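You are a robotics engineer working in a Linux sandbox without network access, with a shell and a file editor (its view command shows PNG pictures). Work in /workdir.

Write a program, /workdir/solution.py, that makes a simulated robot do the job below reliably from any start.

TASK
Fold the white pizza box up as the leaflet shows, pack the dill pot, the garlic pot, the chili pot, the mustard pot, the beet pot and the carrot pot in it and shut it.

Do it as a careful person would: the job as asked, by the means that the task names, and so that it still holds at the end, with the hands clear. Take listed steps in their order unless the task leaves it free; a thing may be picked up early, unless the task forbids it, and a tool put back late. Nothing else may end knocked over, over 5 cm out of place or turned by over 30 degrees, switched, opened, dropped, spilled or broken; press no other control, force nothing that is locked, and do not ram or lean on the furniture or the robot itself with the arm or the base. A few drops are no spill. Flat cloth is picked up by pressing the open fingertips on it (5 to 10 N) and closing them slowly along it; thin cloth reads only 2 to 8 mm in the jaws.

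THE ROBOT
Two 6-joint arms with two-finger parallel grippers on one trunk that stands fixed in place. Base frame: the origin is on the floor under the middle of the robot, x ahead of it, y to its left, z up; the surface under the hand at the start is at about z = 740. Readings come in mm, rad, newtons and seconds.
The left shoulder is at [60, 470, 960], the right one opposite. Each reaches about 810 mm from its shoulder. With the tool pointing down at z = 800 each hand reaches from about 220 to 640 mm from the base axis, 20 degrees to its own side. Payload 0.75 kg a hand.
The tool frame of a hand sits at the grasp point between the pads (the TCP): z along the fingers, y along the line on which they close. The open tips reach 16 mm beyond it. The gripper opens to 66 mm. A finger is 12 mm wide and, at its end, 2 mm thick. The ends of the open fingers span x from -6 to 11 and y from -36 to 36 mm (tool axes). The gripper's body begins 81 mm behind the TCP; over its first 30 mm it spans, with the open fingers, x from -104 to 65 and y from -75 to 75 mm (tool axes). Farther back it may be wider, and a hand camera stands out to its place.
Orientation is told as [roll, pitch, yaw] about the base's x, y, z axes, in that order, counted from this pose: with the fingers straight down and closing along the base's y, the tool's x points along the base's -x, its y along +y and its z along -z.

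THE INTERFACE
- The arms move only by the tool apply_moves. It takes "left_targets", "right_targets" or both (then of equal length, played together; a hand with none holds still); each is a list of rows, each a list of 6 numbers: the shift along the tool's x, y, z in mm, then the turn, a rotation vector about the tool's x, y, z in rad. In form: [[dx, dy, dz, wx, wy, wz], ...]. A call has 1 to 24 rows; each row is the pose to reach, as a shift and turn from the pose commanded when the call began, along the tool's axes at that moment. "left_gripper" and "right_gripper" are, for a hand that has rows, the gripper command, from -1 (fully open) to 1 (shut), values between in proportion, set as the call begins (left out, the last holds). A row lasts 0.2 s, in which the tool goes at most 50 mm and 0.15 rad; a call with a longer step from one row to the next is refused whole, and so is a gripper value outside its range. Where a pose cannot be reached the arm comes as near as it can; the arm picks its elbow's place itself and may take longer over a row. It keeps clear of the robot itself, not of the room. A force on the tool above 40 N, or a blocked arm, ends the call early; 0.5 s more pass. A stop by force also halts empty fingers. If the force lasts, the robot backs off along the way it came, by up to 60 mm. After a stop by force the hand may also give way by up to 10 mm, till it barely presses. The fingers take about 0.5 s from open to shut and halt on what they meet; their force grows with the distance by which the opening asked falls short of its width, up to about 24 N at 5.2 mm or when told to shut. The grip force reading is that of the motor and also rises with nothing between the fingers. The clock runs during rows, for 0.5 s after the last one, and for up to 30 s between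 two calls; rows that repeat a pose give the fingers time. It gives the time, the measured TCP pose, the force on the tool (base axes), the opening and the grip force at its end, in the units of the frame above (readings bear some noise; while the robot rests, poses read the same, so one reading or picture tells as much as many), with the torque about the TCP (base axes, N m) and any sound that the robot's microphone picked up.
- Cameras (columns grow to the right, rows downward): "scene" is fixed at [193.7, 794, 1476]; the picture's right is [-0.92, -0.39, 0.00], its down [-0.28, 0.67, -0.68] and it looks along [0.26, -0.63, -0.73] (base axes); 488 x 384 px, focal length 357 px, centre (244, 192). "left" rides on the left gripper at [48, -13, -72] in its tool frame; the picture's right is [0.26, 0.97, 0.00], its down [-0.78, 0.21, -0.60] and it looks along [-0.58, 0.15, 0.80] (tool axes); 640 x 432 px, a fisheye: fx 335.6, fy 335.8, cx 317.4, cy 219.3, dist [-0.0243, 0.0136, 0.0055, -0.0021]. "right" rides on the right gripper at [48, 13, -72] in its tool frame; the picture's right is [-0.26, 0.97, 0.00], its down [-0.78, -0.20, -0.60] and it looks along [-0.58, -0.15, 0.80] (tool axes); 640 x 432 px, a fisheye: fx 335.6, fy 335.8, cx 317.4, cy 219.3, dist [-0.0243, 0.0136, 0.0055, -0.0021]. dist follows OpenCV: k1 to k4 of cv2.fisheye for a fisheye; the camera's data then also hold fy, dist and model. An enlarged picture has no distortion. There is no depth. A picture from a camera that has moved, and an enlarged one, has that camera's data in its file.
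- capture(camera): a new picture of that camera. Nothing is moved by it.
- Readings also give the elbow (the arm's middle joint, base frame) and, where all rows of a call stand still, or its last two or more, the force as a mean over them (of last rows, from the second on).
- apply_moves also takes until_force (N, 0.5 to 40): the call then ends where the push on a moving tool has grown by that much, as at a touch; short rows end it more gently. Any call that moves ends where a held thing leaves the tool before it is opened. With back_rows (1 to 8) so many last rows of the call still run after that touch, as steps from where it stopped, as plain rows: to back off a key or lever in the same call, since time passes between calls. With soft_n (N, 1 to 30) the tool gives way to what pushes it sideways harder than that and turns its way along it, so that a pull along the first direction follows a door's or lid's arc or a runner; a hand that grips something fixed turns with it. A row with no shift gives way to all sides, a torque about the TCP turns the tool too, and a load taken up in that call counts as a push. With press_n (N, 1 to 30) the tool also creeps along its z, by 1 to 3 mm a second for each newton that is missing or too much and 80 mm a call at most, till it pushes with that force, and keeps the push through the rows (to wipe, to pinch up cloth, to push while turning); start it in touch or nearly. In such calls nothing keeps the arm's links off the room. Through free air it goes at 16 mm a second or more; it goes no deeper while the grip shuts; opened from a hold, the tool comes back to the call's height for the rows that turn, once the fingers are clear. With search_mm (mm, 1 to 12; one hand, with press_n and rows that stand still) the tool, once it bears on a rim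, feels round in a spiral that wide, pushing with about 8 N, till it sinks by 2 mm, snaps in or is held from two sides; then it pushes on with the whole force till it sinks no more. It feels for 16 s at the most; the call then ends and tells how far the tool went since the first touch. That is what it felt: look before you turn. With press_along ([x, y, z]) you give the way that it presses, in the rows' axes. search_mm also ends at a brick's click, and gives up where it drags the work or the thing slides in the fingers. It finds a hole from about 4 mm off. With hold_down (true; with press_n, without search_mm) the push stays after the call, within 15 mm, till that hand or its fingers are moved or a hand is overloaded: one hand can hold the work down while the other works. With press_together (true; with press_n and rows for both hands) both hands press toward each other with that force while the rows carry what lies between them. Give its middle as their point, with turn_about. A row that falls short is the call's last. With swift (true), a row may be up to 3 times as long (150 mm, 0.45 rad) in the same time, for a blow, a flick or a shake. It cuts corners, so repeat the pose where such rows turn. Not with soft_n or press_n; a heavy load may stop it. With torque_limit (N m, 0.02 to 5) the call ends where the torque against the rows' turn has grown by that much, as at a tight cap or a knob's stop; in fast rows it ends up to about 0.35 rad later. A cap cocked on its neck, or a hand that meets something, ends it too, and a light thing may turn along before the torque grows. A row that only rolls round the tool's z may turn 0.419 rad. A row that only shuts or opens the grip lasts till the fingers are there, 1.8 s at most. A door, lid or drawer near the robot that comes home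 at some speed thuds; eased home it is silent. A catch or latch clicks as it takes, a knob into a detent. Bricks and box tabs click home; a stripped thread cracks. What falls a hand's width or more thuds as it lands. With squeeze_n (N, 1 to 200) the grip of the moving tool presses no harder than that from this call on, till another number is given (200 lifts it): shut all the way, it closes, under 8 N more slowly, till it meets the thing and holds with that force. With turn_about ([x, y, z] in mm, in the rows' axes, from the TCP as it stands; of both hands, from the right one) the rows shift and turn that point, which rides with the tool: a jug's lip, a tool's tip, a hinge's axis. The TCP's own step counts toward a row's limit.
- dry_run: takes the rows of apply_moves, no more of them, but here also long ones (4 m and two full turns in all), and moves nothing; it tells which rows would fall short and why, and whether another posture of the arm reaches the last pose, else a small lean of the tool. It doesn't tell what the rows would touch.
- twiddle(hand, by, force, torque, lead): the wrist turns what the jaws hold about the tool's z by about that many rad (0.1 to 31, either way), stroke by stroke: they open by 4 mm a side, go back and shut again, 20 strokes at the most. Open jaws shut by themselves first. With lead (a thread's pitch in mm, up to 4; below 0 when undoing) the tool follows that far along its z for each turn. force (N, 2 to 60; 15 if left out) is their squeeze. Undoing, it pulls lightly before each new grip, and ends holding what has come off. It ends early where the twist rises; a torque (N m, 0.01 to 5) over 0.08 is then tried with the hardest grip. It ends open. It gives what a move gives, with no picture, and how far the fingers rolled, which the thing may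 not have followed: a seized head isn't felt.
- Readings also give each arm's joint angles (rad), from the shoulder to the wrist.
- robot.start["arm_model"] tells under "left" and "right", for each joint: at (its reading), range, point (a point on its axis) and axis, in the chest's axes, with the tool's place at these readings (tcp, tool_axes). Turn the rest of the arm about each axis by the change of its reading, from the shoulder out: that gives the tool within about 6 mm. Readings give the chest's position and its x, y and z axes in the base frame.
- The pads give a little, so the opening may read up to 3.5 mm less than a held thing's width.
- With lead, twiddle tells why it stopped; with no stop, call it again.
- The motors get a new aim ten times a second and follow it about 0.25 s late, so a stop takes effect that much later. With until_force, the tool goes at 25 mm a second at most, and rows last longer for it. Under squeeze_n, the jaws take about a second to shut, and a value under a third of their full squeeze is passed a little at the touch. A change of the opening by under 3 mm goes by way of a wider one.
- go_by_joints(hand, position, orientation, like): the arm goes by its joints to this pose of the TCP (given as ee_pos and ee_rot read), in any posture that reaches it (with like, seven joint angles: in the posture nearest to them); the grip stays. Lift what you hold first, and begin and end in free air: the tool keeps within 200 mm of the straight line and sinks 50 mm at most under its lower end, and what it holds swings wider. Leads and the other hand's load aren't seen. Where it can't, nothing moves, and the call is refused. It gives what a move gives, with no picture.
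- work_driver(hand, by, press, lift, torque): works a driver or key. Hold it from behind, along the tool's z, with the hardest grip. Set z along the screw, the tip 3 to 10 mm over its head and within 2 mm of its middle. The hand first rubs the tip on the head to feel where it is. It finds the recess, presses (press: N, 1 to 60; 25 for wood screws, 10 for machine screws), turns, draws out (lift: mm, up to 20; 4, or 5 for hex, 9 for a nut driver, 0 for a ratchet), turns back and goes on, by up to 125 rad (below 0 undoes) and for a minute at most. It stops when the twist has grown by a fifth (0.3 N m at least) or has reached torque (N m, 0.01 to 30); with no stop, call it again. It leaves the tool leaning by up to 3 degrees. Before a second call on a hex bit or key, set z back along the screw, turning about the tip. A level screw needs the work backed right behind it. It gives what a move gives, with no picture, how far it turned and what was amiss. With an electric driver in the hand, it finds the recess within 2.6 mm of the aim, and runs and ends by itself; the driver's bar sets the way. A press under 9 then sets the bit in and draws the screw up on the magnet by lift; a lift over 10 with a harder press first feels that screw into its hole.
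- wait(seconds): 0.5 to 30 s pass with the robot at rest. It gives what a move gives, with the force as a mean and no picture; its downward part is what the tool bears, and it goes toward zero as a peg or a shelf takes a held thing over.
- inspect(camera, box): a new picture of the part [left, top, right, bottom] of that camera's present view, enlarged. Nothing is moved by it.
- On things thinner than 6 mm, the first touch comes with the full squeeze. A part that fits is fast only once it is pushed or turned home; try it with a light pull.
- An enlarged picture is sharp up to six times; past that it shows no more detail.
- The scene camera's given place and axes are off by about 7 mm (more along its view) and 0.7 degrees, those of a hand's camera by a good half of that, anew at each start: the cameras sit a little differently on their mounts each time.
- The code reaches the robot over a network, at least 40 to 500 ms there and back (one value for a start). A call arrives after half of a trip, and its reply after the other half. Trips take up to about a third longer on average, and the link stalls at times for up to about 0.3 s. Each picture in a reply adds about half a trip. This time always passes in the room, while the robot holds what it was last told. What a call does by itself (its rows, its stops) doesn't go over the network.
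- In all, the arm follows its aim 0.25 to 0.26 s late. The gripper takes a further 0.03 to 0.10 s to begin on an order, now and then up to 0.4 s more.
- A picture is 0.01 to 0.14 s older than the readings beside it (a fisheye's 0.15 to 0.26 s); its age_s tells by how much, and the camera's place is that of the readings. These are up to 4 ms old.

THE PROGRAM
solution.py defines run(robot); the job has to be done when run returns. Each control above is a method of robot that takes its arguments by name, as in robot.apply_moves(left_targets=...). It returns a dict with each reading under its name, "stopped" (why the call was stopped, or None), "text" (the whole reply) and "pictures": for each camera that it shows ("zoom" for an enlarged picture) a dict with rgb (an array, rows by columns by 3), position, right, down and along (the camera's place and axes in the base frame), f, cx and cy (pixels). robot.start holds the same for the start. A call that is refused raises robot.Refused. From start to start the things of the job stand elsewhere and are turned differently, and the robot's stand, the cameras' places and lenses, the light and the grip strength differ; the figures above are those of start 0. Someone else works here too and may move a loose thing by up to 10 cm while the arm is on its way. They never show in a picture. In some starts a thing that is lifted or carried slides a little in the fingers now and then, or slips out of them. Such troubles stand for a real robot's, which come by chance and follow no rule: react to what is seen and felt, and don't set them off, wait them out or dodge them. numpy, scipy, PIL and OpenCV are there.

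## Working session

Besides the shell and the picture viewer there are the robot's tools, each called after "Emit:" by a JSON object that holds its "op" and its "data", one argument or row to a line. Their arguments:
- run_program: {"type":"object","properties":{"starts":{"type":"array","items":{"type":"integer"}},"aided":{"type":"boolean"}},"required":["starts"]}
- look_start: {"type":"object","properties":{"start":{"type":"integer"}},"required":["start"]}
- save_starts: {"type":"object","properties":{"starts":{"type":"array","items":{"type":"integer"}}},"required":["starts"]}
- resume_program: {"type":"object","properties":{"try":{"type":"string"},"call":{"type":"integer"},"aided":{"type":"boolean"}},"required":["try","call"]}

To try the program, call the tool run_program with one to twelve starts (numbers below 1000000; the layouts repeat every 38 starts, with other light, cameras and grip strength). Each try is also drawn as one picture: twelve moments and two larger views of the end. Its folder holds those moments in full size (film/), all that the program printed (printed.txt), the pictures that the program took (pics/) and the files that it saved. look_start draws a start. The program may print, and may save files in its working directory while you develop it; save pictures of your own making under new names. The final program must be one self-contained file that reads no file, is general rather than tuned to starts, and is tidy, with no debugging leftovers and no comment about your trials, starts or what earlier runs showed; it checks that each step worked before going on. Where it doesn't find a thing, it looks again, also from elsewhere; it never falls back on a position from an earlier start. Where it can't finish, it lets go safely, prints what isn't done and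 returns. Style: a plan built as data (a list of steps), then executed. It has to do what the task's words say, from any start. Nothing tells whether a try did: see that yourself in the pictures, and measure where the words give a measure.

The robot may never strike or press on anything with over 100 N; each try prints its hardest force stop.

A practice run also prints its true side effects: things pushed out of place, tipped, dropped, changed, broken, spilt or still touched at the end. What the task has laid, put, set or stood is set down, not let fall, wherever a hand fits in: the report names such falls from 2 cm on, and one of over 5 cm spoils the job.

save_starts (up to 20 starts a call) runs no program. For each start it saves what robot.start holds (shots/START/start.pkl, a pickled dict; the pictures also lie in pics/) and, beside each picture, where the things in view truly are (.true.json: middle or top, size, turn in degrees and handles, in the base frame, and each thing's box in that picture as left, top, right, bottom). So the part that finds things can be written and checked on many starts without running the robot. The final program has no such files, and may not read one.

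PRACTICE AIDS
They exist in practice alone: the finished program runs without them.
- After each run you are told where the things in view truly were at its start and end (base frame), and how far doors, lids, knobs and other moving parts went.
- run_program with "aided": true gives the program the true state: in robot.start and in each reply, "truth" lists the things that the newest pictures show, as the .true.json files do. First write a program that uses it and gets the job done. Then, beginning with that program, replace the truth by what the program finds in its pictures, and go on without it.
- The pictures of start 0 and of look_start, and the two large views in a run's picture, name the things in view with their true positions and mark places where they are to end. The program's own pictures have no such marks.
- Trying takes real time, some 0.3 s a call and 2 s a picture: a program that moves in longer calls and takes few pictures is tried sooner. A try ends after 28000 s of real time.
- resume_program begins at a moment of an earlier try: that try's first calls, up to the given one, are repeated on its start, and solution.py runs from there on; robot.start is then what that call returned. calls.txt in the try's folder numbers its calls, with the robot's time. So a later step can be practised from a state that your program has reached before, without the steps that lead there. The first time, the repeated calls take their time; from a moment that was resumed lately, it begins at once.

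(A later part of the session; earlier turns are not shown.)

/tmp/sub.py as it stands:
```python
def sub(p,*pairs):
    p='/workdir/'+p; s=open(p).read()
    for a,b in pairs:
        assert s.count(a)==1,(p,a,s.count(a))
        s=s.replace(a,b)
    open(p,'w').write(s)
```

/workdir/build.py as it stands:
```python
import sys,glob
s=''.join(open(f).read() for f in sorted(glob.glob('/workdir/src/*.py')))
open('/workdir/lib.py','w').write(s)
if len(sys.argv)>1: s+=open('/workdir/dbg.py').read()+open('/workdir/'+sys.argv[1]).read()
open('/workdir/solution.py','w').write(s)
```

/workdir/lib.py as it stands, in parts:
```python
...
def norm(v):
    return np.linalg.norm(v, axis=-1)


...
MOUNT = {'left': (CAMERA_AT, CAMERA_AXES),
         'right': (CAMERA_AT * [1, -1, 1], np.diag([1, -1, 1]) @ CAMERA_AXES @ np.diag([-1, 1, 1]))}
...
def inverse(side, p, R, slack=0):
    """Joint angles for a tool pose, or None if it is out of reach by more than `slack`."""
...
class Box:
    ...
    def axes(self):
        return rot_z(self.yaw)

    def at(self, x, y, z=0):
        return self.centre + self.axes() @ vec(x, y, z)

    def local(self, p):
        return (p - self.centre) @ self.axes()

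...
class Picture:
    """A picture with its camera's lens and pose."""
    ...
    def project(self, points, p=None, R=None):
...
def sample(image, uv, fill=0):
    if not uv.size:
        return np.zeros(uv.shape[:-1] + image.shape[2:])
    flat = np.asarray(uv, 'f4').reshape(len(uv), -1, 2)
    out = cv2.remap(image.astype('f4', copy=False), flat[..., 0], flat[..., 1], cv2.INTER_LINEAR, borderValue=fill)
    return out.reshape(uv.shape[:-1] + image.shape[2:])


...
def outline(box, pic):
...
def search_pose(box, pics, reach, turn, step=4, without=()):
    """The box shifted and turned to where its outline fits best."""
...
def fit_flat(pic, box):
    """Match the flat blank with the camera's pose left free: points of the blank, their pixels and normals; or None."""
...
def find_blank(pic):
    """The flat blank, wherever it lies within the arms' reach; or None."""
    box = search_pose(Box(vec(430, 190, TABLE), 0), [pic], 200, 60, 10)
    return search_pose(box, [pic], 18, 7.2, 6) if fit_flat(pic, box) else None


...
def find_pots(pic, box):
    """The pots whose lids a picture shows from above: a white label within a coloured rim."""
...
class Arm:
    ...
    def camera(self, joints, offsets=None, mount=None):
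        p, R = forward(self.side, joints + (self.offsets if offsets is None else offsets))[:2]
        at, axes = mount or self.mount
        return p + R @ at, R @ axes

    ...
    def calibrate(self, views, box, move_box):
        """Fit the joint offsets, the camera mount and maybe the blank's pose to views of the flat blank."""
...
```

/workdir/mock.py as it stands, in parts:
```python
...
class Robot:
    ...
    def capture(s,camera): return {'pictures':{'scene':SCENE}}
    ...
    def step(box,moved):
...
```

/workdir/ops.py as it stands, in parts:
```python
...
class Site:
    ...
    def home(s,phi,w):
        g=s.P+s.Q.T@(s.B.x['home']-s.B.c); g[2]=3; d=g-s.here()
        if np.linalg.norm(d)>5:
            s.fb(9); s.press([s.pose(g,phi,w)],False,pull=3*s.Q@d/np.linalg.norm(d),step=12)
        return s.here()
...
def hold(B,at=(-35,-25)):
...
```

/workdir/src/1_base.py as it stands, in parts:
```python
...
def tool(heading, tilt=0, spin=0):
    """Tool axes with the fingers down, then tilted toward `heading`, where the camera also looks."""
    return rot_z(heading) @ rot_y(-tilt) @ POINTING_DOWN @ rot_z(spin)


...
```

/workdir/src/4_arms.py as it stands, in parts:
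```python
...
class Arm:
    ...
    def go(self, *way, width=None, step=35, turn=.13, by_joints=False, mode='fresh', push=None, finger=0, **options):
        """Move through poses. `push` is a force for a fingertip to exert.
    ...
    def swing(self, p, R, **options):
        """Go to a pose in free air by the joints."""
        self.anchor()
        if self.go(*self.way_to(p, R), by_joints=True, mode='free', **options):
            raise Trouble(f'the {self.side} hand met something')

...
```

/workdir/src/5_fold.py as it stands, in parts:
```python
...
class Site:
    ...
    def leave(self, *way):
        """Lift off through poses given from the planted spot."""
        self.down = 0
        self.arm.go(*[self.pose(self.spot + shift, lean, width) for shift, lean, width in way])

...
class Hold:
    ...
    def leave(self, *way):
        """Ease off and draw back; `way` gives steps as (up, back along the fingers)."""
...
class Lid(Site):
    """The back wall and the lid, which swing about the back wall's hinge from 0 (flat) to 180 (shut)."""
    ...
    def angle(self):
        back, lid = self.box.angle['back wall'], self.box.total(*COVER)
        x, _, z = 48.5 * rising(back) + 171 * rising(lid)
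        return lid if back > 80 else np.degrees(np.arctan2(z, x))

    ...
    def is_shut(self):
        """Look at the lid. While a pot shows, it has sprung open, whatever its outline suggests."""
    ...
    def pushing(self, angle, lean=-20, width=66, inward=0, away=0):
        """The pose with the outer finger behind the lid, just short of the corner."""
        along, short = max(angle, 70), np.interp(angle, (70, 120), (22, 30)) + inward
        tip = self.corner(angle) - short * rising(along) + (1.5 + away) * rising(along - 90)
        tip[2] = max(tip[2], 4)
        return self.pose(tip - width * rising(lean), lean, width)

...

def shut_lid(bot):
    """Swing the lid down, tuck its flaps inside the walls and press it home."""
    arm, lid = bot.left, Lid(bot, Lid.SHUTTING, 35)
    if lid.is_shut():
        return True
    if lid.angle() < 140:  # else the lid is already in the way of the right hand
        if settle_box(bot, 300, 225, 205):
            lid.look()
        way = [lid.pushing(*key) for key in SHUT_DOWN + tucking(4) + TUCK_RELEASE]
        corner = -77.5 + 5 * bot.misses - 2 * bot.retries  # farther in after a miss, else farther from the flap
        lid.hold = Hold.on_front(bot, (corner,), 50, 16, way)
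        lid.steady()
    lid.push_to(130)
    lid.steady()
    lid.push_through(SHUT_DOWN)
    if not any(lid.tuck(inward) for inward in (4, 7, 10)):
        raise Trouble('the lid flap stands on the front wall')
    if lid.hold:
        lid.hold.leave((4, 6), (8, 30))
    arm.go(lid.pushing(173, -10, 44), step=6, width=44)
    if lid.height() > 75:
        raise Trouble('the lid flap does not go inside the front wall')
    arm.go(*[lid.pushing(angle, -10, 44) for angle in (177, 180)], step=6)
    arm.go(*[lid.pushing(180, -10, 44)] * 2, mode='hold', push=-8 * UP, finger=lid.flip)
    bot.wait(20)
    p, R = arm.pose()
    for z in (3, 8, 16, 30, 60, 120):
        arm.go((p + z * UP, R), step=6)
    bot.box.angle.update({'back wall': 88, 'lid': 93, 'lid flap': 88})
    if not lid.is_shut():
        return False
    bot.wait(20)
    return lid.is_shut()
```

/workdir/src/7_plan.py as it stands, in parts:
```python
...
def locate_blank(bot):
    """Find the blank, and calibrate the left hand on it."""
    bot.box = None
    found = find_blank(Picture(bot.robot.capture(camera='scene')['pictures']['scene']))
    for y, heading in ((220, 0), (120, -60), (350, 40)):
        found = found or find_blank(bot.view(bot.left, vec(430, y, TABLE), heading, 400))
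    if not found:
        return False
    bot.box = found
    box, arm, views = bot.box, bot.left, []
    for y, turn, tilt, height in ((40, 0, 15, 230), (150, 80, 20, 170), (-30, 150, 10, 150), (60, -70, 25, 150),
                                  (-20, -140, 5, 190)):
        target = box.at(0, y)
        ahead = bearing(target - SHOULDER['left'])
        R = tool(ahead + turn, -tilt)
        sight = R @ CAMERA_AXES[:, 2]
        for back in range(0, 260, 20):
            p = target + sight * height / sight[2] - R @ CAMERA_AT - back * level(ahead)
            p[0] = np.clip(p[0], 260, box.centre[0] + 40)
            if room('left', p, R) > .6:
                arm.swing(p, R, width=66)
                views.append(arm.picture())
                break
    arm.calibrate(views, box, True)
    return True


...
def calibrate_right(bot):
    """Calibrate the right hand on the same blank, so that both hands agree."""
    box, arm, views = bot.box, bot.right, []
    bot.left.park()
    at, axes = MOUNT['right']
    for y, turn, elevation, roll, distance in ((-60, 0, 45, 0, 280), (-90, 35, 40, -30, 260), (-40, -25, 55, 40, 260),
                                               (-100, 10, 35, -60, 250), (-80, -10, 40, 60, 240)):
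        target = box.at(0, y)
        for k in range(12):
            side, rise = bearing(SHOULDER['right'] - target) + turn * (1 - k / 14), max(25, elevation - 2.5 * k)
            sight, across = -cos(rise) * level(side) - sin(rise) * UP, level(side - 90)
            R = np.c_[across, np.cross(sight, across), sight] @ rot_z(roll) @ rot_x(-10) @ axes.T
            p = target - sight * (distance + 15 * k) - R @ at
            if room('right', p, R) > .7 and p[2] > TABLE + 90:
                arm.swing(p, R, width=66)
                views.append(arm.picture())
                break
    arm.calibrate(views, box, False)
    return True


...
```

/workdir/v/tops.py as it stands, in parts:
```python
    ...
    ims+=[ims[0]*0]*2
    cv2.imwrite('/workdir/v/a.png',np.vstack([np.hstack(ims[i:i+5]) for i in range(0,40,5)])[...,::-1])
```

View /workdir/runs/065_start99/film.png

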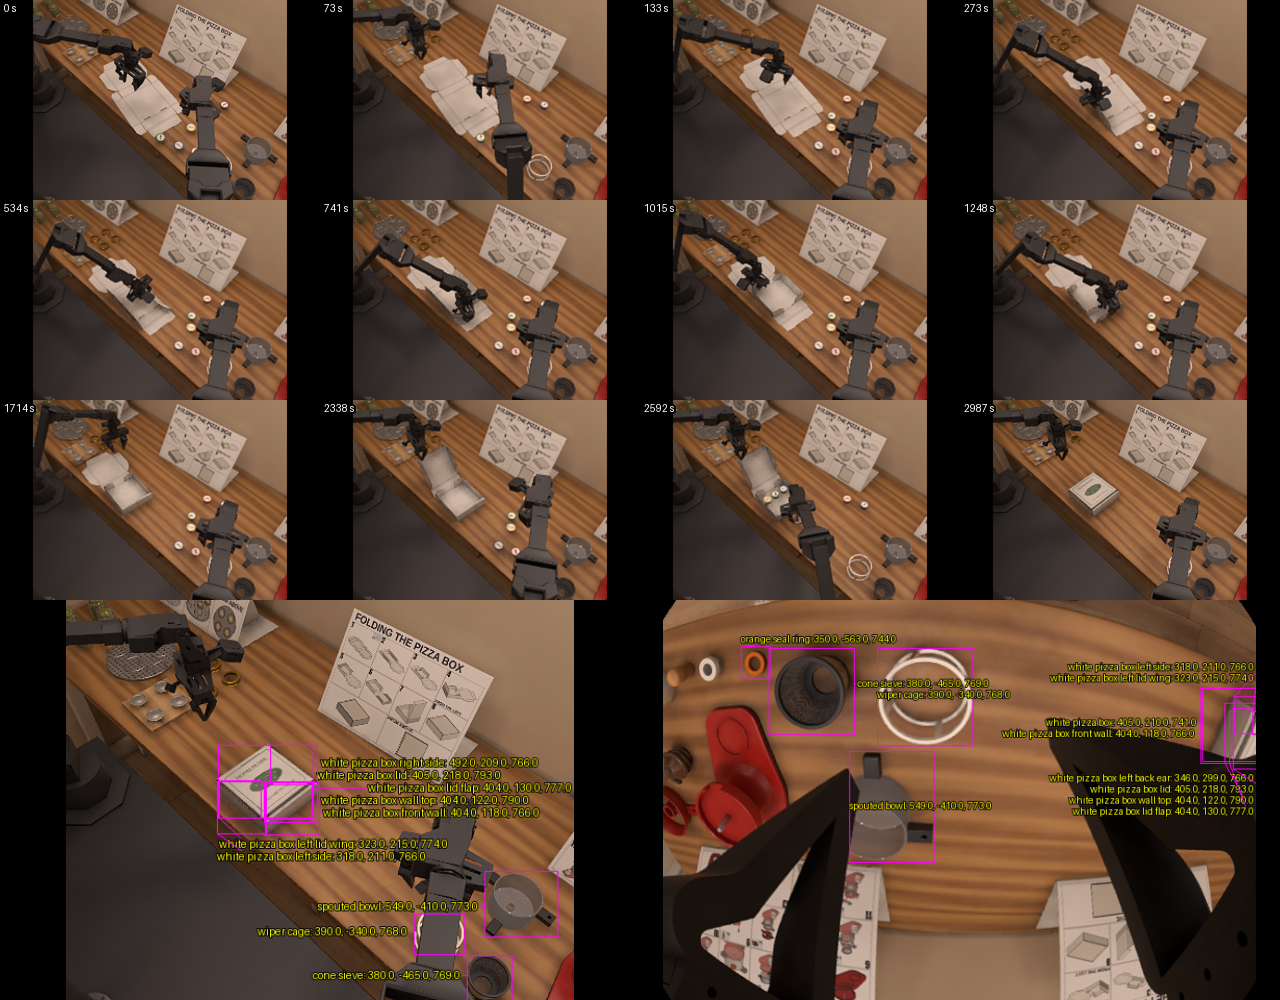

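```bash
cd /workdir; tail -75 runs/065_start99/calls.txt | awk '{printf "%s:%s:%s ", $1,$2,substr($4,1,4)}'; echo; cat > v/mk.py <<'E'
import sys,cv2,numpy as np
out,cols,sc=sys.argv[1],int(sys.argv[2]),float(sys.argv[3]); I=[]
for f in sys.argv[4:]:
    im=cv2.resize(cv2.imread(f),(int(640*sc),int(432*sc)),interpolation=cv2.INTER_AREA); cv2.putText(im,'/'.join(f.split('/')[-3::2])[-30:],(4,14),0,.45,(0,255,255)); I.append(im)
while len(I)%cols: I.append(I[0]*0)
cv2.imwrite(out,np.vstack([np.hstack(I[i:i+cols]) for i in range(0,len(I),cols)]))
E
python v/mk.py /tmp/a.png 3 .65 $(ls runs/065_start99/pics/*.png | sort -t/ -k4 -n | tail -9); python v/mk.py /tmp/b.png 3 .7 runs/065_start104/pics/0{33,37,41,45,49}_right.png runs/065_start104/pics/058_left.png; sed -n 150,312p src/3b_track.py
```

```text
1647:2832.2:appl 1648:2833.0:appl 1649:2834.5:appl 1650:2835.6:appl 1651:2839.7:appl 1652:2840.6:appl 1653:2840.7:capt 1654:2841.7:appl 1655:2845.1:appl 1656:2845.9:appl 1657:2846.1:capt 1658:2852.0:appl 1659:2857.5:appl 1660:2861.6:appl 1661:2863.2:appl 1662:2864.1:appl 1663:2865.0:appl 1664:2866.6:appl 1665:2867.5:appl 1666:2871.1:appl 1667:2872.8:appl 1668:2878.2:appl 1669:2880.5:appl 1670:2882.3:appl 1671:2884.2:appl 1672:2885.9:appl 1673:2888.0:appl 1674:2889.1:appl 1675:2890.3:appl 1676:2891.6:appl 1677:2893.3:appl 1678:2895.2:appl 1679:2896.0:appl 1680:2896.9:go_b 1681:2897.8:go_b 1682:2899.1:appl 1683:2899.9:appl 1684:2901.1:appl 1685:2902.7:appl 1686:2904.2:appl 1687:2905.9:appl 1688:2907.3:appl 1689:2908.8:appl 1690:2910.5:appl 1691:2912.1:appl 1692:2913.6:appl 1693:2915.1:appl 1694:2916.7:appl 1695:2918.0:appl 1696:2919.4:appl 1697:2921.1:appl 1698:2922.8:appl 1699:2924.2:appl 1700:2925.7:appl 1701:2927.0:appl 1702:2928.6:appl 1703:2929.7:appl 1704:2935.5:appl 1705:2941.2:appl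 1706:2946.6:appl 1707:2952.1:appl 1708:2957.6:appl 1709:2959.0:appl 1710:2960.3:appl 1711:2962.0:appl 1712:2962.9:go_b 1713:2968.5:appl 1714:2973.8:appl 1715:2976.5:appl 1716:2977.3:appl 1717:2977.5:capt 1718:2982.1:appl 1719:2983.0:appl 1720:2983.1:capt 1721:2987.1:appl 
def refine(box, prior, pics, moved, pivot, reaches=(9, 6, 4, 3)):
    """Fit the pose and the angles to the edges nearby. Returns the box and how uncertain the place of `pivot` is."""
    start, x, spread = box, vec(0, 0, 0, 0, *box.angle.values()), leeway(box, moved)
    usual = vec(0, 0, 0, 0, *((box if name in moved else prior).angle[name] for name in HINGES))
    for reach in reaches:
        rows = []
        for pic in pics:
            edges = outline(box, pic)
            offset, strength = measure(pic, edges, reach)
            rows.append(np.c_[sensitivity(box, edges, pivot), offset, strength * edges.weight])
        rows, change = np.concatenate(rows), np.zeros(len(x))
        J, offset, weight = rows[:, :-2], rows[:, -2], rows[:, -1]
        for scale in (reach / 2, reach / 3, reach / 4, reach / 4):
            weighted = J.T * weight / (1 + ((offset - J @ change) / scale) ** 2) / 1.2 ** 2
            covariance = np.linalg.inv(weighted @ J + np.diag(spread ** -2))
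            change = covariance @ (weighted @ offset + (usual - x) / spread ** 2)
        x += change
        box = Box(pivot + rot_z(x[3]) @ (start.centre - pivot) + x[:3], start.yaw + x[3], zip(HINGES, x[4:]))
    box.centre[2] = prior.centre[2]
    return box, np.sqrt(np.diag(covariance)[:2].max())


def track(box, pics, moved, pivot):
    """The box as pictures show it, and how sure that is: 1 or more is certain, under 0.5 is a mere guess."""
    span = (40, 9.6) if len(pics) < 3 else (108, 25.2, 6) if len(pics) < 5 else (180, 59.4, 9)
    starts = [search_pose(box, pics, *span, without=without) for without in dict.fromkeys([(), moved])]
    if moved and moved[0] != 'back wall' and box.total(*moved) < 60:
        starts += [search_pose(box.bent(moved[-1:], [angle]), pics, *span) for angle in (48, 74)]
    options = []
    for k, start in enumerate(starts):
        if all(norm(start.centre - other.centre) > 5 for other in starts[:k]):
            guess = refine(start, box, pics, moved, pivot, (9, 5))[0].bent(moved, [box.angle[name] for name in moved])
            margins = []
            for name in moved:
                if name not in ('wall top', 'back wall') and (name != 'inner wall' or guess.angle['front wall'] < 78):
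                    guess, margin = search_hinge(guess, pics, name)
                    margins.append(margin)
            guess, doubt = refine(guess, box, pics, moved, pivot)
            options.append((*agreement(guess, pics), guess, doubt, margins))
    found, expected, guess, doubt, margins = max(options, key=lambda option: option[0])
    margins += [(found - other[0]) / 2 for other in options if norm(other[2].centre - guess.centre) > 6]
    return guess, min(found / (.15 * expected + 6), 1 / doubt, .5 + min(margins, default=9) / 8)


def fit_flat(pic, box):
    """Match the flat blank with the camera's pose left free: points of the blank, their pixels and normals; or None."""
    box, pic = search_pose(box, [pic], 60, 10.8, 6), copy(pic)
    for reach in (16, 12, 8, 5, 3, 3):
        edges = outline(box, pic)
        offset, strength = measure(pic, edges, reach)
        scale = norm(edges.step)
        J, change = np.c_[edges.across, np.cross(edges.point - box.centre, edges.across)] * scale[:, None], np.zeros(6)
        for _ in range(4):
            miss = offset * scale - J @ change
            weighted = J.T * strength / (max(.5, reach / 5) ** 2 + miss ** 2)
            change = np.linalg.solve(weighted @ J + np.diag([.001] * 3 + [400] * 3), weighted @ (offset * scale))
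        back = rot(-change[3:])
        pic.p, pic.R = box.centre + back @ (pic.p - box.centre - change[:3]), back @ pic.R
    found = strength > .5
    if (found & (abs(miss) < 1)).sum() < .55 * len(found) + 10:
        return None
    pixels, normals = edges.uv + edges.step * offset[:, None], edges.step / scale[:, None]
    return box.local(edges.point[found]), pixels[found], normals[found]


def find_blank(pic):
    """The flat blank, wherever it lies within the arms' reach; or None."""
    box = search_pose(Box(vec(430, 190, TABLE), 0), [pic], 200, 60, 10)
    return search_pose(box, [pic], 18, 7.2, 6) if fit_flat(pic, box) else None


# ---------------------------------------------------------------------------------------- seeing the pots and the table

# Each pot's rim against its label, from palest to deepest, as logarithms: red over green, green over blue, and red.
POTS = {'dill pot': ((-.1, .4, -.6), (-.47, .35, -1.15)), 'garlic pot': ((0, -.15, -.6), (-.3, -.43, -1.13)),
        'chili pot': ((.68, .06, -.3), (1.25, .15, -.22)), 'mustard pot': ((.2, .57, -.1), (.22, 1.2, -.06)),
        'beet pot': ((.38, -.12, -.5), (.62, -.45, -.72)), 'carrot pot': ((.48, .38, -.12), (.65, 1, -.08))}
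POT_RADIUS, POT_HEIGHT, LABEL_RADIUS = 21, 25, 17


def table_grid(step, z):
    """Points over the table; rows run along x and columns along y."""
    x, y = np.mgrid[190:800:step, -440:760:step]
    return np.dstack([x, y, np.full(x.shape, z)]).astype(float)


def find_pots(pic, box):
    """The pots whose lids a picture shows from above: a white label within a coloured rim."""
    rgb = np.where(pic.dark[..., None], np.nan, pic.rgb).astype('f4')
    pale = rgb.min(2)
    grid = table_grid(2, TABLE + POT_HEIGHT)
    spokes = np.array([level(a) for a in range(0, 360, 15)])
    flat = np.pad(np.log(sample(pale, pic.project(grid), np.nan) + 25), 10, constant_values=np.nan)
    score = np.zeros(grid.shape[:2])
    for spoke in spokes:
        corners = np.rint(10 + np.outer((7, 10), spoke[:2])).astype(int)
        inner, outer = (flat[i:i + grid.shape[0], j:j + grid.shape[1]] for i, j in corners)
        score += np.nan_to_num(np.clip(inner - outer, -.4, .4)) / len(spokes)
    near = norm((grid - pic.p)[..., :2]) < 1.3 * (pic.p[2] - grid[..., 2])
    seen = {}
    for top in grid[(score > .17) & (score == ndimage.maximum_filter(score, 9)) & near]:
        top = top + CARD * UP * in_box(box, top)
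        radii = np.arange(11, 23, .5)
        for spread in (3, 1.5, 1):
            profile = sample(pale, pic.project(top + spokes[:, None] * radii[:, None]), np.nan)
            drop = np.nan_to_num((profile[:, :-4] - profile[:, 4:]) / (np.nanmax(profile) + 1))
            offset = radii[2:-2][(drop / (1 + ((radii[2:-2] - LABEL_RADIUS) / 4) ** 2)).argmax(1)] - LABEL_RADIUS
            shown = np.isfinite(profile[:, 8:]).all(1)
            weight = shown * (drop.max(1) > .1) / (1 + (offset / spread) ** 2)
            top = top + np.linalg.solve(spokes.T * weight @ spokes + .1 * np.eye(3), spokes.T @ (weight * offset))
        on_rim = shown & (drop.max(1) > .1) & (abs(offset) < 1.6)
        if on_rim.sum() < max(14, .85 * shown.sum()):
            continue
        label, rim = (np.nanmedian(sample(rgb, pic.project(top + r * spokes[on_rim])), 0) for r in (13.5, 19.2))
        red, green, blue = np.log((rim + 1) / (label + 1))
        colour = vec(red - green, green - blue, red)
        miss, name = min((norm(colour - np.linspace(*shades)).min(), name) for name, shades in POTS.items())
        if miss < .33 and miss - on_rim.sum() / 50 < seen.get(name, (1,))[0]:
            seen[name] = miss - on_rim.sum() / 50, vec(*top[:2], box.centre[2] + CARD * in_box(box, top))
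    return {name: p for name, (_, p) in seen.items()}


def wood_at(pic, points):
    """For each point: 1 if the picture shows bare wood in line with it, -1 for anything else, 0 if it does not tell."""
    hue = np.diff(np.log(cv2.blur(pic.rgb, (3, 3)) + 8.)) * (1 - pic.dark[..., None])
    table = sample(hue, pic.project(table_grid(8, TABLE)))
    odd = ndimage.binary_opening(norm(hue - np.median(table[table.sum(2) < -.45], 0)) > .2, np.ones((4, 4)))
    return np.rint(sample((1 - pic.dark) * (1 - 2 * odd), pic.project(points)))


def see_table(pic):
    """A grid over the table, and what the picture shows of it from above."""
    grid = table_grid(4, TABLE)
    return grid, wood_at(pic, grid) * (norm((grid - pic.p)[..., :2]) < 1.3 * (pic.p[2] - TABLE))


def free_run(pic, box):
    """The y up to which the table is bare beyond the end of the flat blank."""
    grid, seen = see_table(pic)
    things = grid[(seen < 0) & (abs(grid[..., 0] - 435) < 105) & (grid[..., 1] > 420)]
    return things[distance_to(box.balls(), things) > 22, 1].min(initial=700) - 8


def bare_spots(pics, known):
    """Spots in front of the robot that pictures show to be well clear of everything but the `known` points."""
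    grids, seen = zip(*map(see_table, pics))
    grid, bare, shown = grids[0], np.max(seen, 0) > 0, np.any(seen, 0)
    things = grid[shown & ~bare]
    things = things[distance_to(known, things) > 45]
    spots = np.array(list(product(range(315, 631, 15), range(-295, 120, 15), [TABLE])))
    return spots[(distance_to(things, spots) > 58) & (distance_to(grid[~shown], spots) > 10)]


def find_things(pics, known):
    """What else stands on the table, as spheres: columns, leaning like a leaflet, that hide the wood."""
    grid = np.array([table_grid(14, TABLE + z) + [.3 * z, 0, 0] for z in range(0, 300, 20)])
    seen = np.array([wood_at(pic, grid) for pic in pics])
    solid = (seen.max(0) < 1) & (seen.min(0) < 0)
    solid[0] &= (distance_to(known, grid[0].reshape(-1, 3)).reshape(solid[0].shape) > 40) & (grid[0, ..., 0] > 290)
    solid[0] = ndimage.binary_opening(solid[0], np.ones((2, 2)))
    solid = np.logical_and.accumulate(solid)
    points = grid[solid & ~ndimage.binary_erosion(solid, border_value=1)]
    return np.c_[points, np.full(len(points), 8)]
```

View /tmp/a.png

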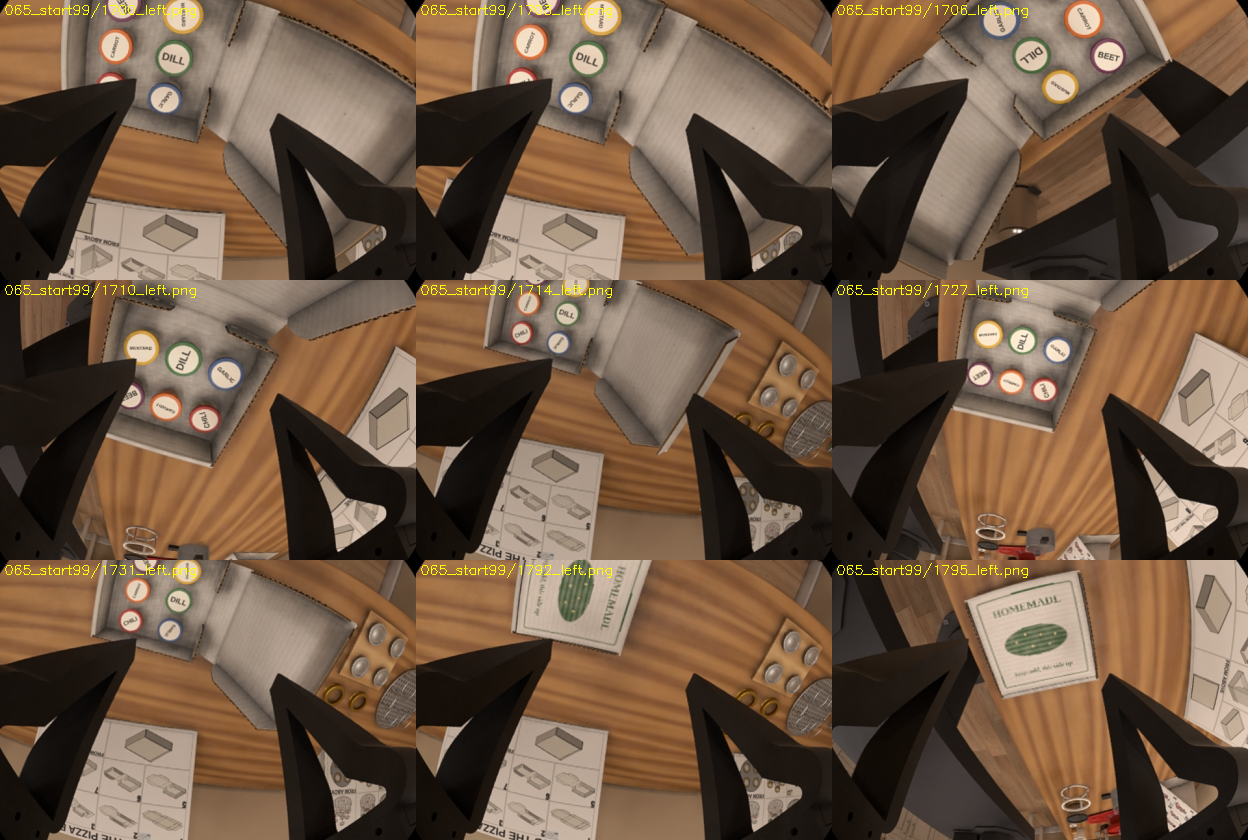

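View /tmp/b.png

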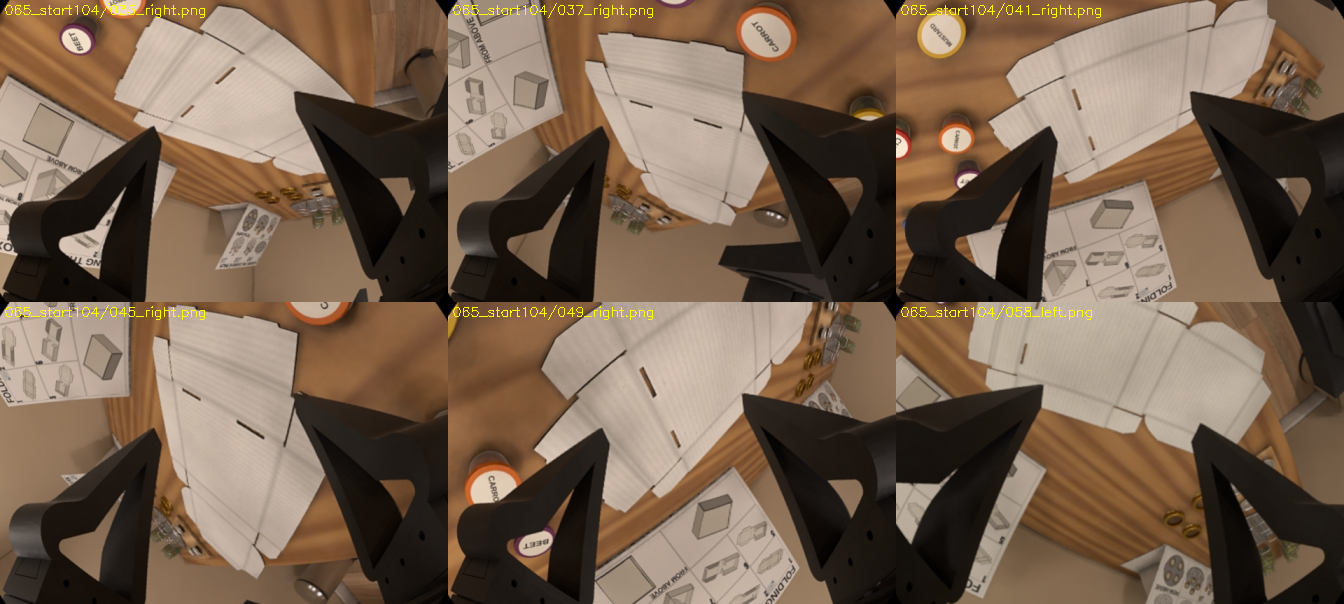

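```bash
cd /workdir; cat runs/065_start104/pics/033_right.json; echo; cat > v/cal2.py <<'E'
import sys,json,glob,time; sys.path.insert(0,'/workdir')
from lib import *
import lib as L
np.set_printoptions(precision=1,suppress=True,linewidth=200)
def loadpic(f):
    d=json.load(open(f[:-4]+'.json')); d['rgb']=cv2.imread(f)[...,::-1].copy(); return Picture(d)
class A(Arm):
    def __init__(s,side): s.side=side; s.offsets=np.zeros(6); s.mount=MOUNT[side]
    def load(s,f):
        pic=loadpic(f); at,axes=MOUNT[s.side]; R=pic.R@axes.T
        pic.joints=inverse(s.side,pic.p-R@at,R,np.inf); pic.p,pic.R=s.camera(pic.joints); pic.file=f; return pic
def files(run):
    F=sorted(glob.glob(f'/workdir/runs/{run}/pics/*.png'),key=lambda f:int(f.split('/')[-1].split('_')[0]))
    F=[f for f in F if not f.split('/')[-1].startswith('000')]
    k=next(i for i,f in enumerate(F) if 'right' in f)
    r=[]
    for f in F[k:k+5]:
        if 'right' not in f: break
        r.append(f)
    return F[0],[f for f in F[1:k-1] if 'left' in f][-5:],r
def prep(run):
    sc,lf,rf=files(run); box=find_blank(loadpic(sc)); l=A('left'); l.calibrate([l.load(f) for f in lf],box,True)
    r=A('right'); return box,l,r,[r.load(f) for f in rf]
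if __name__=='__main__':
    box,l,r,V=prep(sys.argv[1]); print(box.centre,box.yaw,np.degrees(l.offsets))
    I=[]
    for pic in V:
        s=search_pose(box,[pic],60,10.8,6); print(pic.file[-13:],(s.centre-box.centre),s.yaw-box.yaw,bool(fit_flat(pic,box)),pic.p)
        im=np.ascontiguousarray(pic.rgb[...,::-1]).astype('u1')
        for b,c in ((box,(0,0,255)),(s,(0,255,0))):
            for u in outline(b,pic).uv: cv2.circle(im,tuple(np.int32(u)),1,c,-1)
        I.append(im)
    I.append(I[0]*0); cv2.imwrite('/tmp/b.png',cv2.resize(np.vstack([np.hstack(I[:3]),np.hstack(I[3:6])]),None,fx=.75,fy=.75,interpolation=cv2.INTER_AREA))
E
python v/cal2.py 065_start104
```

```text
{"position": [358.2, 1.9, 938.1], "right": [-0.8448, 0.5351, -0.0039], "down": [0.2419, 0.3885, 0.8892], "along": [0.4773, 0.7502, -0.4577], "f": 335.6, "cx": 317.4, "cy": 219.3, "fy": 335.8, "dist": [-0.0243, 0.0136, 0.0055, -0.0021], "model": "fisheye", "age_s": 0.225}
[469.9 274.6 741.2] 23.481326582730382 [-0.1 -0.  -0.2  1.1 -0.4  2.1]
033_right.png [-24. -24.   0.] 0.0 True [358.2   1.9 938.1]
037_right.png [ -6. -54.   0.] -3.6000000000000014 False [490.8 -46.3 904.9]
041_right.png [-12. -60.   0.] 0.0 False [305.1  68.8 962.5]
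045_right.png [  6. -36.   0.] -3.6000000000000014 True [424.1  -3.4 882.3]
049_right.png [-18. -36.   0.] 0.0 False [375.2  66.5 893.4]
```

View /tmp/b.png

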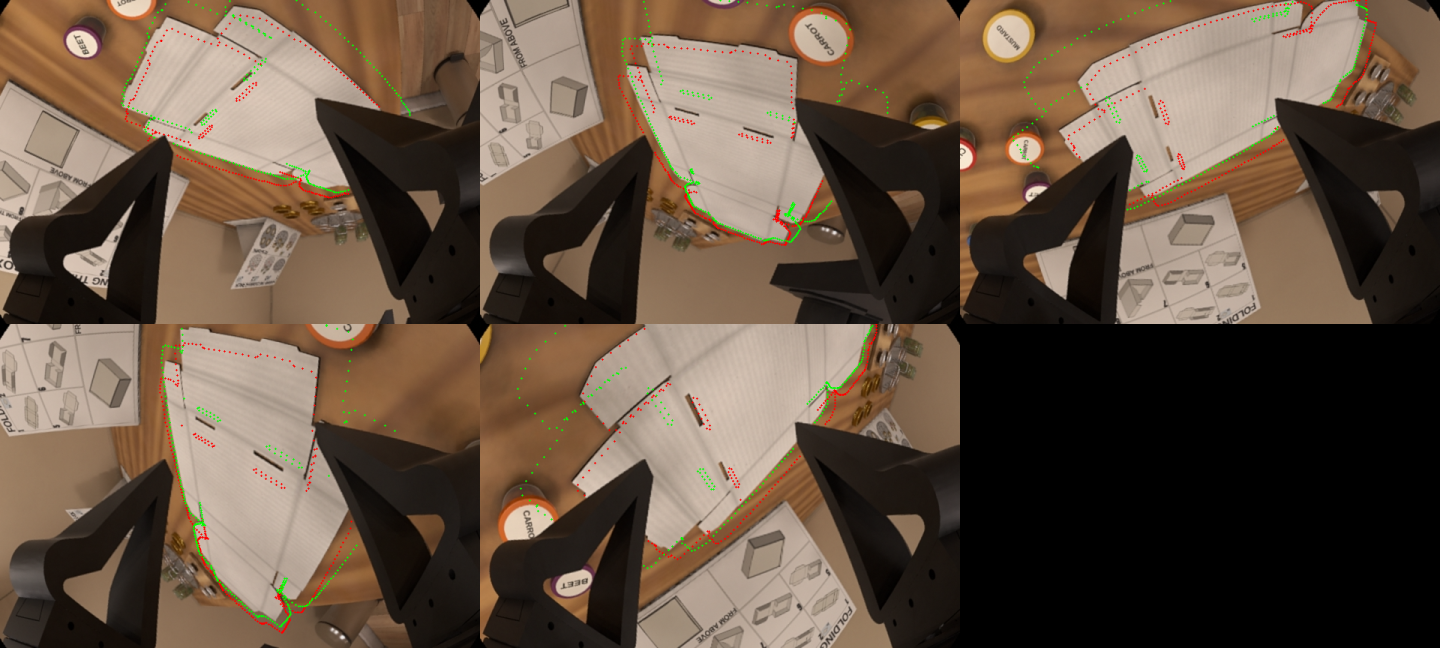

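```bash
cd /workdir; cp lib.py /tmp/lib_old.py; cat > /tmp/e2.py <<'E'
import sys; sys.path.insert(0,'/tmp')
from sub import sub
sub('src/3b_track.py',
('''def fit_flat(pic, box):
    """Match the flat blank with the camera's pose left free: points of the blank, their pixels and normals; or None."""
    box, pic = search_pose(box, [pic], 60, 10.8, 6), copy(pic)
    for reach in''','''def search_tilt(box, pic):
    """The picture with its camera turned to where the box's outline fits best."""
    edges, pic = outline(box, pic), copy(pic)
    turns = np.radians(list(product(range(-8, 9), range(-8, 9), range(-6, 7, 2))))
    options = pic.R @ Rotation.from_rotvec(turns).as_matrix()
    uv, margin = pic.project(edges.point[::2], R=options), 6 * edges.step[::2] / norm(edges.step[::2])[:, None]
    drop = sample(pic.neutral, uv - margin, np.nan) - sample(pic.neutral, uv + margin, np.nan)
    pic.R = options[(np.nan_to_num(drop - .2) @ edges.weight[::2]).argmax()]
    return pic


def fit_camera(pic, box):
    """Fit the camera's pose to the edges nearby: how many more fit than must, their points, pixels and normals."""
    pic = copy(pic)
    for reach in'''),
('''    if (found & (abs(miss) < 1)).sum() < .55 * len(found) + 10:
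        return None
    pixels, normals = edges.uv + edges.step * offset[:, None], edges.step / scale[:, None]
    return box.local(edges.point[found]), pixels[found], normals[found]
''','''    pixels, normals = edges.uv + edges.step * offset[:, None], edges.step / scale[:, None]
    spare = (found & (abs(miss) < 1)).sum() - .55 * len(found) - 10
    return spare, box.local(edges.point[found]), pixels[found], normals[found]


def fit_flat(pic, box):
    """Match the flat blank with the camera's pose left free: points of the blank, their pixels and normals; or None."""
    fits = fit_camera(pic, search_pose(box, [pic], 60, 10.8, 6)), fit_camera(search_tilt(box, pic), box)
    spare, *match = max(fits, key=lambda fit: fit[0])
    return match if spare >= 0 else None
'''))
E
python /tmp/e2.py; python build.py; cat > v/cal3.py <<'E'
import sys; sys.path.insert(0,'/workdir/v')
from cal2 import *
rng=np.random.default_rng(0)
for run in sys.argv[1:]:
    run=run.split('/')[-1]
    try: box,l,r,V=prep(run)
    except Exception as e: print(run,'prep',repr(e)); continue
    t=time.time(); a=[(fit_camera(p,search_pose(box,[p],60,10.8,6))[0],fit_camera(search_tilt(box,p),box)[0]) for p in V]; t=time.time()-t
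    r.calibrate(V,box,False); true=r.offsets.copy(); n=[]
    for k in range(2):
        r.offsets=true+np.radians(rng.normal(0,1,6)*[1,.7,.7,2.5,3.5,4]); r.mount=MOUNT['right']; W=[r.load(p.file) for p in V]
        n.append(sum(bool(fit_flat(p,box)) for p in W))
    print(run,' '.join('%.0f/%.0f'%x for x in a),np.degrees(true),n,'%.1fs'%t,flush=True)
E
(python v/cal3.py runs/063_* > /tmp/c1.txt 2>&1 & python v/cal3.py runs/065_* > /tmp/c2.txt 2>&1; wait); cat /tmp/c1.txt /tmp/c2.txt
```

```text
063_start85 71/71 90/91 93/93 118/118 62/62 [-0.4 -1.   1.4  1.7 -0.5 -4. ] [5, 5] 0.5s
063_start88 84/84 88/88 82/82 84/83 60/60 [ 0.8  0.1 -0.  -2.3  1.6 -1.1] [5, 5] 0.5s
063_start89 97/97 80/80 67/66 76/75 72/72 [ 1.   0.8 -0.8 -2.7 -0.4  1. ] [5, 5] 0.4s
063_start90 57/57 81/82 43/43 97/97 62/62 [-0.2  2.1 -2.6 -1.8  1.8 -1.5] [5, 5] 0.4s
063_start91 78/79 76/75 82/83 70/70 45/45 [-0.7 -0.1  0.2  2.3  0.2 -1.4] [5, 5] 0.4s
063_start92 60/60 87/87 66/66 98/98 62/62 [-0.  -0.7  0.4  0.6 -0.9 -0.1] [5, 5] 0.6s
063_start93 65/66 78/78 62/62 57/98 48/48 [-0.8  0.4 -0.9  2.3  0.3  1.8] [5, 5] 0.4s
063_start94 64/64 77/77 55/55 88/87 53/53 [-0.2 -0.2  0.3 -0.2  1.2  0.7] [5, 5] 0.4s
063_start95 60/60 81/81 65/65 93/93 51/51 [-0.6 -0.  -0.6  1.7  1.1 -0.5] [5, 5] 0.4s
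063_start96 79/79 79/79 72/73 79/79 48/48 [ 1.   0.8 -0.6 -4.2 -0.4  1.7] [5, 5] 0.4s
063_start97 prep StopIteration()
063_start98 70/71 59/60 69/68 71/72 77/77 [ 0.6  0.6 -0.6 -3.4  1.2 -1.5] [5, 5] 0.4s
065_start100 73/74 73/72 81/81 75/79 69/69 [ 1.2  1.5 -1.7 -3.7 -0.5 -3.8] [5, 5] 0.4s
065_start101 94/94 76/77 63/63 61/61 105/105 [-0.1  0.2 -0.1  0.7  0.7  0.7] [5, 5] 0.4s
065_start102 74/74 80/80 75/75 64/64 64/63 [ 1.9  1.3 -1.4 -3.3  0.5 -4.3] [5, 5] 0.3s
065_start103 67/67 95/95 60/60 112/112 63/63 [ 0.5  0.3 -0.4 -0.8 -1.9  0.2] [5, 5] 0.4s
065_start104 68/68 -72/93 -69/76 103/103 -33/58 [ 0.4 -0.3  0.4 -0.4 -2.1 -2.1] [5, 5] 0.4s
065_start105 71/71 89/89 74/74 103/103 59/59 [ 0.6  0.2 -0.2 -1.9 -1.2 -2.3] [5, 5] 0.3s
065_start106 67/68 76/76 81/81 25/83 31/77 [ 0.3  1.4 -2.1 -1.7  1.2 -0. ] [5, 5] 0.4s
065_start107 66/66 98/97 62/61 67/67 75/75 [-0.2 -1.4  1.3  0.7  1.4 -0.8] [5, 5] 0.4s
065_start108 76/76 92/92 63/63 103/103 60/60 [ 1.1 -0.2  0.  -3.1 -0.7  3.3] [5, 5] 0.4s
065_start109 80/80 81/81 88/89 82/83 75/74 [-0.6 -0.4  0.5  0.9 -1.  -3.3] [5, 5] 0.7s
065_start97 51/52 91/91 80/79 96/97 -67/52 [ 0.9  1.  -1.4 -2.2  1.4  2.3] [5, 5] 0.4s
065_start99 91/90 65/65 85/84 70/70 58/58 [ 0.1 -0.8  0.9  0.8 -0.9  0.4] [5, 5] 0.4s
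```

```bash
cd /workdir; cat > v/pots2.py <<'E'
import sys; sys.path.insert(0,'/workdir/v')
from cal2 import *
for a in sys.argv[1:]:
    run,name=a.split(':'); name+=' pot'
    box,l,r,V=prep(run); r.calibrate(V,box,False)
    F=sorted(glob.glob(f'/workdir/runs/{run}/pics/*.png'),key=lambda f:int(f.split('/')[-1].split('_')[0])); out=[]
    for f in F[14:]:
        n=int(f.split('/')[-1].split('_')[0])
        if 250<n<1200: continue
        pic=(l if 'left' in f else r).load(f); P=find_pots(pic,box)
        if name in P: out.append(f"{n}{f.split('_')[-1][0]}({P[name][0]:.0f},{P[name][1]:.0f})z{pic.p[2]-740:.0f}")
    print(a,' '.join(out),flush=True)
E
(python v/pots2.py 065_start97:chili 065_start103:carrot 065_start105:carrot > /tmp/c1.txt 2>&1 & python v/pots2.py 065_start107:beet 065_start109:beet > /tmp/c2.txt 2>&1; wait); cat /tmp/c1.txt /tmp/c2.txt | grep -v Warn
```

```text
065_start97:chili 55r(371,43)z357 60r(373,42)z360 72l(372,45)z178 1527l(322,-59)z369 1532r(319,-61)z360 1536r(321,-62)z360 1546l(320,-59)z180 1564r(324,16)z360 1568r(326,16)z359 1578l(325,18)z182 1592l(454,181)z259 1610l(454,181)z260 1650l(454,181)z260 1684l(454,181)z261 1724l(454,181)z260 1762l(454,181)z260 1765l(454,181)z258 1768l(453,183)z263 1772l(454,181)z370 1784l(466,234)z331 1788l(468,234)z370
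065_start103:carrot 52r(391,-149)z358 57r(390,-149)z359 62r(390,-150)z359 1411l(391,-148)z373 1426r(390,-149)z359 1431r(390,-149)z357 1435r(390,-150)z359 1441l(390,-148)z165 1461r(390,-149)z177 1479l(317,-38)z174 1498r(344,-82)z360 1502r(343,-82)z360 1512l(344,-80)z163 1531l(409,201)z263 1571l(409,201)z262 1608l(409,201)z262 1647l(408,201)z261 1687l(408,201)z260 1690l(409,201)z259 1693l(407,202)z259 1697l(407,200)z260 1701l(408,201)z371 1716l(416,241)z330 1720l(417,241)z373
065_start105:carrot 62r(348,-159)z360 1591r(348,-159)z358 1600l(347,-156)z170 1645l(347,-156)z179 1663r(348,-159)z176 1678r(360,-91)z361 1682r(359,-92)z359 1688r(360,-91)z175 1707l(360,-9)z177 1725l(357,207)z263 1762l(357,208)z262 1805l(357,207)z262 1846l(357,207)z262 1849l(357,208)z263 1852l(355,208)z263 1867l(364,246)z331
065_start107:beet 56r(391,-253)z358 60r(392,-255)z359 1647r(391,-253)z359 1650r(392,-255)z360 1653r(395,-258)z181 1691r(393,-256)z184 1733r(393,-254)z185 1745l(414,-176)z371 1750r(419,-174)z358 1754r(416,-172)z358 1757r(418,-172)z359 1760r(419,-173)z184 1776l(373,-11)z180 1791l(355,207)z262 1834l(355,206)z262 1869l(355,206)z263 1906l(355,206)z263 1909l(355,207)z263 1912l(352,208)z262 1916l(353,204)z262
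065_start109:beet 54r(602,-182)z360 59r(602,-181)z360 63r(602,-182)z358 1411r(602,-181)z359 1415r(601,-182)z359 1418r(602,-182)z358 1604r(604,-182)z172 1618l(545,-135)z371 1623r(539,-135)z360 1627r(539,-135)z360 1630r(539,-135)z359 1633r(540,-136)z179 1654l(365,-10)z176 1677l(345,140)z257 1681l(345,138)z262
```

```bash
cd /workdir; cat > /tmp/e3.py <<'E'
import sys; sys.path.insert(0,'/tmp')
from sub import sub
sub('src/5_fold.py',
('''def shut_lid(bot):
    """Swing the lid down, tuck its flaps inside the walls and press it home."""
    arm, lid = bot.left, Lid(bot, Lid.SHUTTING, 35)
    if lid.is_shut():
        return True
    if lid.angle()''','''def lower_lid(bot, lid):
    """Swing the lid down and tuck its flaps inside the walls."""
    if lid.angle()'''),
('''        lid.hold.leave((4, 6), (8, 30))
    arm.go(lid.pushing(173, -10, 44), step=6, width=44)
''','''        lid.hold.leave((4, 6), (8, 30))


def shut_lid(bot):
    """Lower the lid, press it home and see that it stays shut."""
    arm, lid = bot.left, Lid(bot, Lid.SHUTTING, 35)
    if lid.is_shut():
        arm.swing(*lid.pushing(160, -10, 44), width=44, squeeze_n=200)
    else:
        lower_lid(bot, lid)
    arm.go(lid.pushing(173, -10, 44), step=6, width=44)
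'''))
sub('src/7_plan.py',
('''    """Find the blank, and calibrate the left hand on it."""
    bot.box = None
    found = find_blank(Picture(bot.robot.capture(camera='scene')['pictures']['scene']))
''','''    """Find the blank, and calibrate the left hand on it. Each try looks from other places."""
    bot.box = found = None
    if bot.retries != 1:
        found = find_blank(Picture(bot.robot.capture(camera='scene')['pictures']['scene']))
'''),
('R = tool(ahead + turn, -tilt)','R = tool(ahead + turn - 15 * bot.retries, -tilt)'),
('''    """Calibrate the right hand on the same blank, so that both hands agree."""''',
 '''    """Calibrate the right hand on the same blank, so that both hands agree. Each try looks from other places."""'''),
('''        target = box.at(0, y)
        for k in range(12):''','''        target, roll = box.at(0, y - 25 * bot.retries), roll + 12 * bot.retries
        for k in range(12):'''))
E
python /tmp/e3.py; python build.py; awk 'length>120' src/*.py
```

```text
(no output)
```

Emit:
{"op": "save_starts", "data": {
  "starts": [1000,1001,1002,1003,1004,1005,1006,1007,1008,1009,1010,1011,1012,1013,1014,1015,1016,1017,1018,1019]
}}

```text
shots/1000: start.pkl, pics/000_scene.true.json, pics/000_right.true.json, pics/000_left.true.json
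shots/1001: start.pkl, pics/000_scene.true.json, pics/000_right.true.json, pics/000_left.true.json
shots/1002: start.pkl, pics/000_scene.true.json, pics/000_right.true.json, pics/000_left.true.json
shots/1003: start.pkl, pics/000_scene.true.json, pics/000_right.true.json, pics/000_left.true.json
shots/1004: start.pkl, pics/000_scene.true.json, pics/000_right.true.json, pics/000_left.true.json
shots/1005: start.pkl, pics/000_scene.true.json, pics/000_right.true.json, pics/000_left.true.json
shots/1006: start.pkl, pics/000_scene.true.json, pics/000_right.true.json, pics/000_left.true.json
shots/1007: start.pkl, pics/000_scene.true.json, pics/000_right.true.json, pics/000_left.true.json
shots/1008: start.pkl, pics/000_scene.true.json, pics/000_right.true.json, pics/000_left.true.json
shots/1009: start.pkl, pics/000_scene.true.json, pics/000_right.true.json, pics/000_left.true.json
shots/1010: start.pkl, pics/000_scene.true.json, pics/000_right.true.json, pics/000_left.true.json
shots/1011: start.pkl, pics/000_scene.true.json, pics/000_right.true.json, pics/000_left.true.json
shots/1012: start.pkl, pics/000_scene.true.json, pics/000_right.true.json, pics/000_left.true.json
shots/1013: start.pkl, pics/000_scene.true.json, pics/000_right.true.json, pics/000_left.true.json
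shots/1014: start.pkl, pics/000_scene.true.json, pics/000_right.true.json, pics/000_left.true.json
shots/1015: start.pkl, pics/000_scene.true.json, pics/000_right.true.json, pics/000_left.true.json
shots/1016: start.pkl, pics/000_scene.true.json, pics/000_right.true.json, pics/000_left.true.json
shots/1017: start.pkl, pics/000_scene.true.json, pics/000_right.true.json, pics/000_left.true.json
shots/1018: start.pkl, pics/000_scene.true.json, pics/000_right.true.json, pics/000_left.true.json
shots/1019: start.pkl, pics/000_scene.true.json, pics/000_right.true.json, pics/000_left.true.json
```

Emit:
{"op": "save_starts", "data": {
  "starts": [1020,1021,1022,1023,1024,1025,1026,1027,1028,1029,1030,1031,1032,1033,1034,1035,1036,1037,1038,1039]
}}

```text
shots/1020: start.pkl, pics/000_scene.true.json, pics/000_right.true.json, pics/000_left.true.json
shots/1021: start.pkl, pics/000_scene.true.json, pics/000_right.true.json, pics/000_left.true.json
shots/1022: start.pkl, pics/000_scene.true.json, pics/000_right.true.json, pics/000_left.true.json
shots/1023: start.pkl, pics/000_scene.true.json, pics/000_right.true.json, pics/000_left.true.json
shots/1024: start.pkl, pics/000_scene.true.json, pics/000_right.true.json, pics/000_left.true.json
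shots/1025: start.pkl, pics/000_scene.true.json, pics/000_right.true.json, pics/000_left.true.json
shots/1026: start.pkl, pics/000_scene.true.json, pics/000_right.true.json, pics/000_left.true.json
shots/1027: start.pkl, pics/000_scene.true.json, pics/000_right.true.json, pics/000_left.true.json
shots/1028: start.pkl, pics/000_scene.true.json, pics/000_right.true.json, pics/000_left.true.json
shots/1029: start.pkl, pics/000_scene.true.json, pics/000_right.true.json, pics/000_left.true.json
shots/1030: start.pkl, pics/000_scene.true.json, pics/000_right.true.json, pics/000_left.true.json
shots/1031: start.pkl, pics/000_scene.true.json, pics/000_right.true.json, pics/000_left.true.json
shots/1032: start.pkl, pics/000_scene.true.json, pics/000_right.true.json, pics/000_left.true.json
shots/1033: start.pkl, pics/000_scene.true.json, pics/000_right.true.json, pics/000_left.true.json
shots/1034: start.pkl, pics/000_scene.true.json, pics/000_right.true.json, pics/000_left.true.json
shots/1035: start.pkl, pics/000_scene.true.json, pics/000_right.true.json, pics/000_left.true.json
shots/1036: start.pkl, pics/000_scene.true.json, pics/000_right.true.json, pics/000_left.true.json
shots/1037: start.pkl, pics/000_scene.true.json, pics/000_right.true.json, pics/000_left.true.json
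shots/1038: start.pkl, pics/000_scene.true.json, pics/000_right.true.json, pics/000_left.true.json
shots/1039: start.pkl, pics/000_scene.true.json, pics/000_right.true.json, pics/000_left.true.json
```

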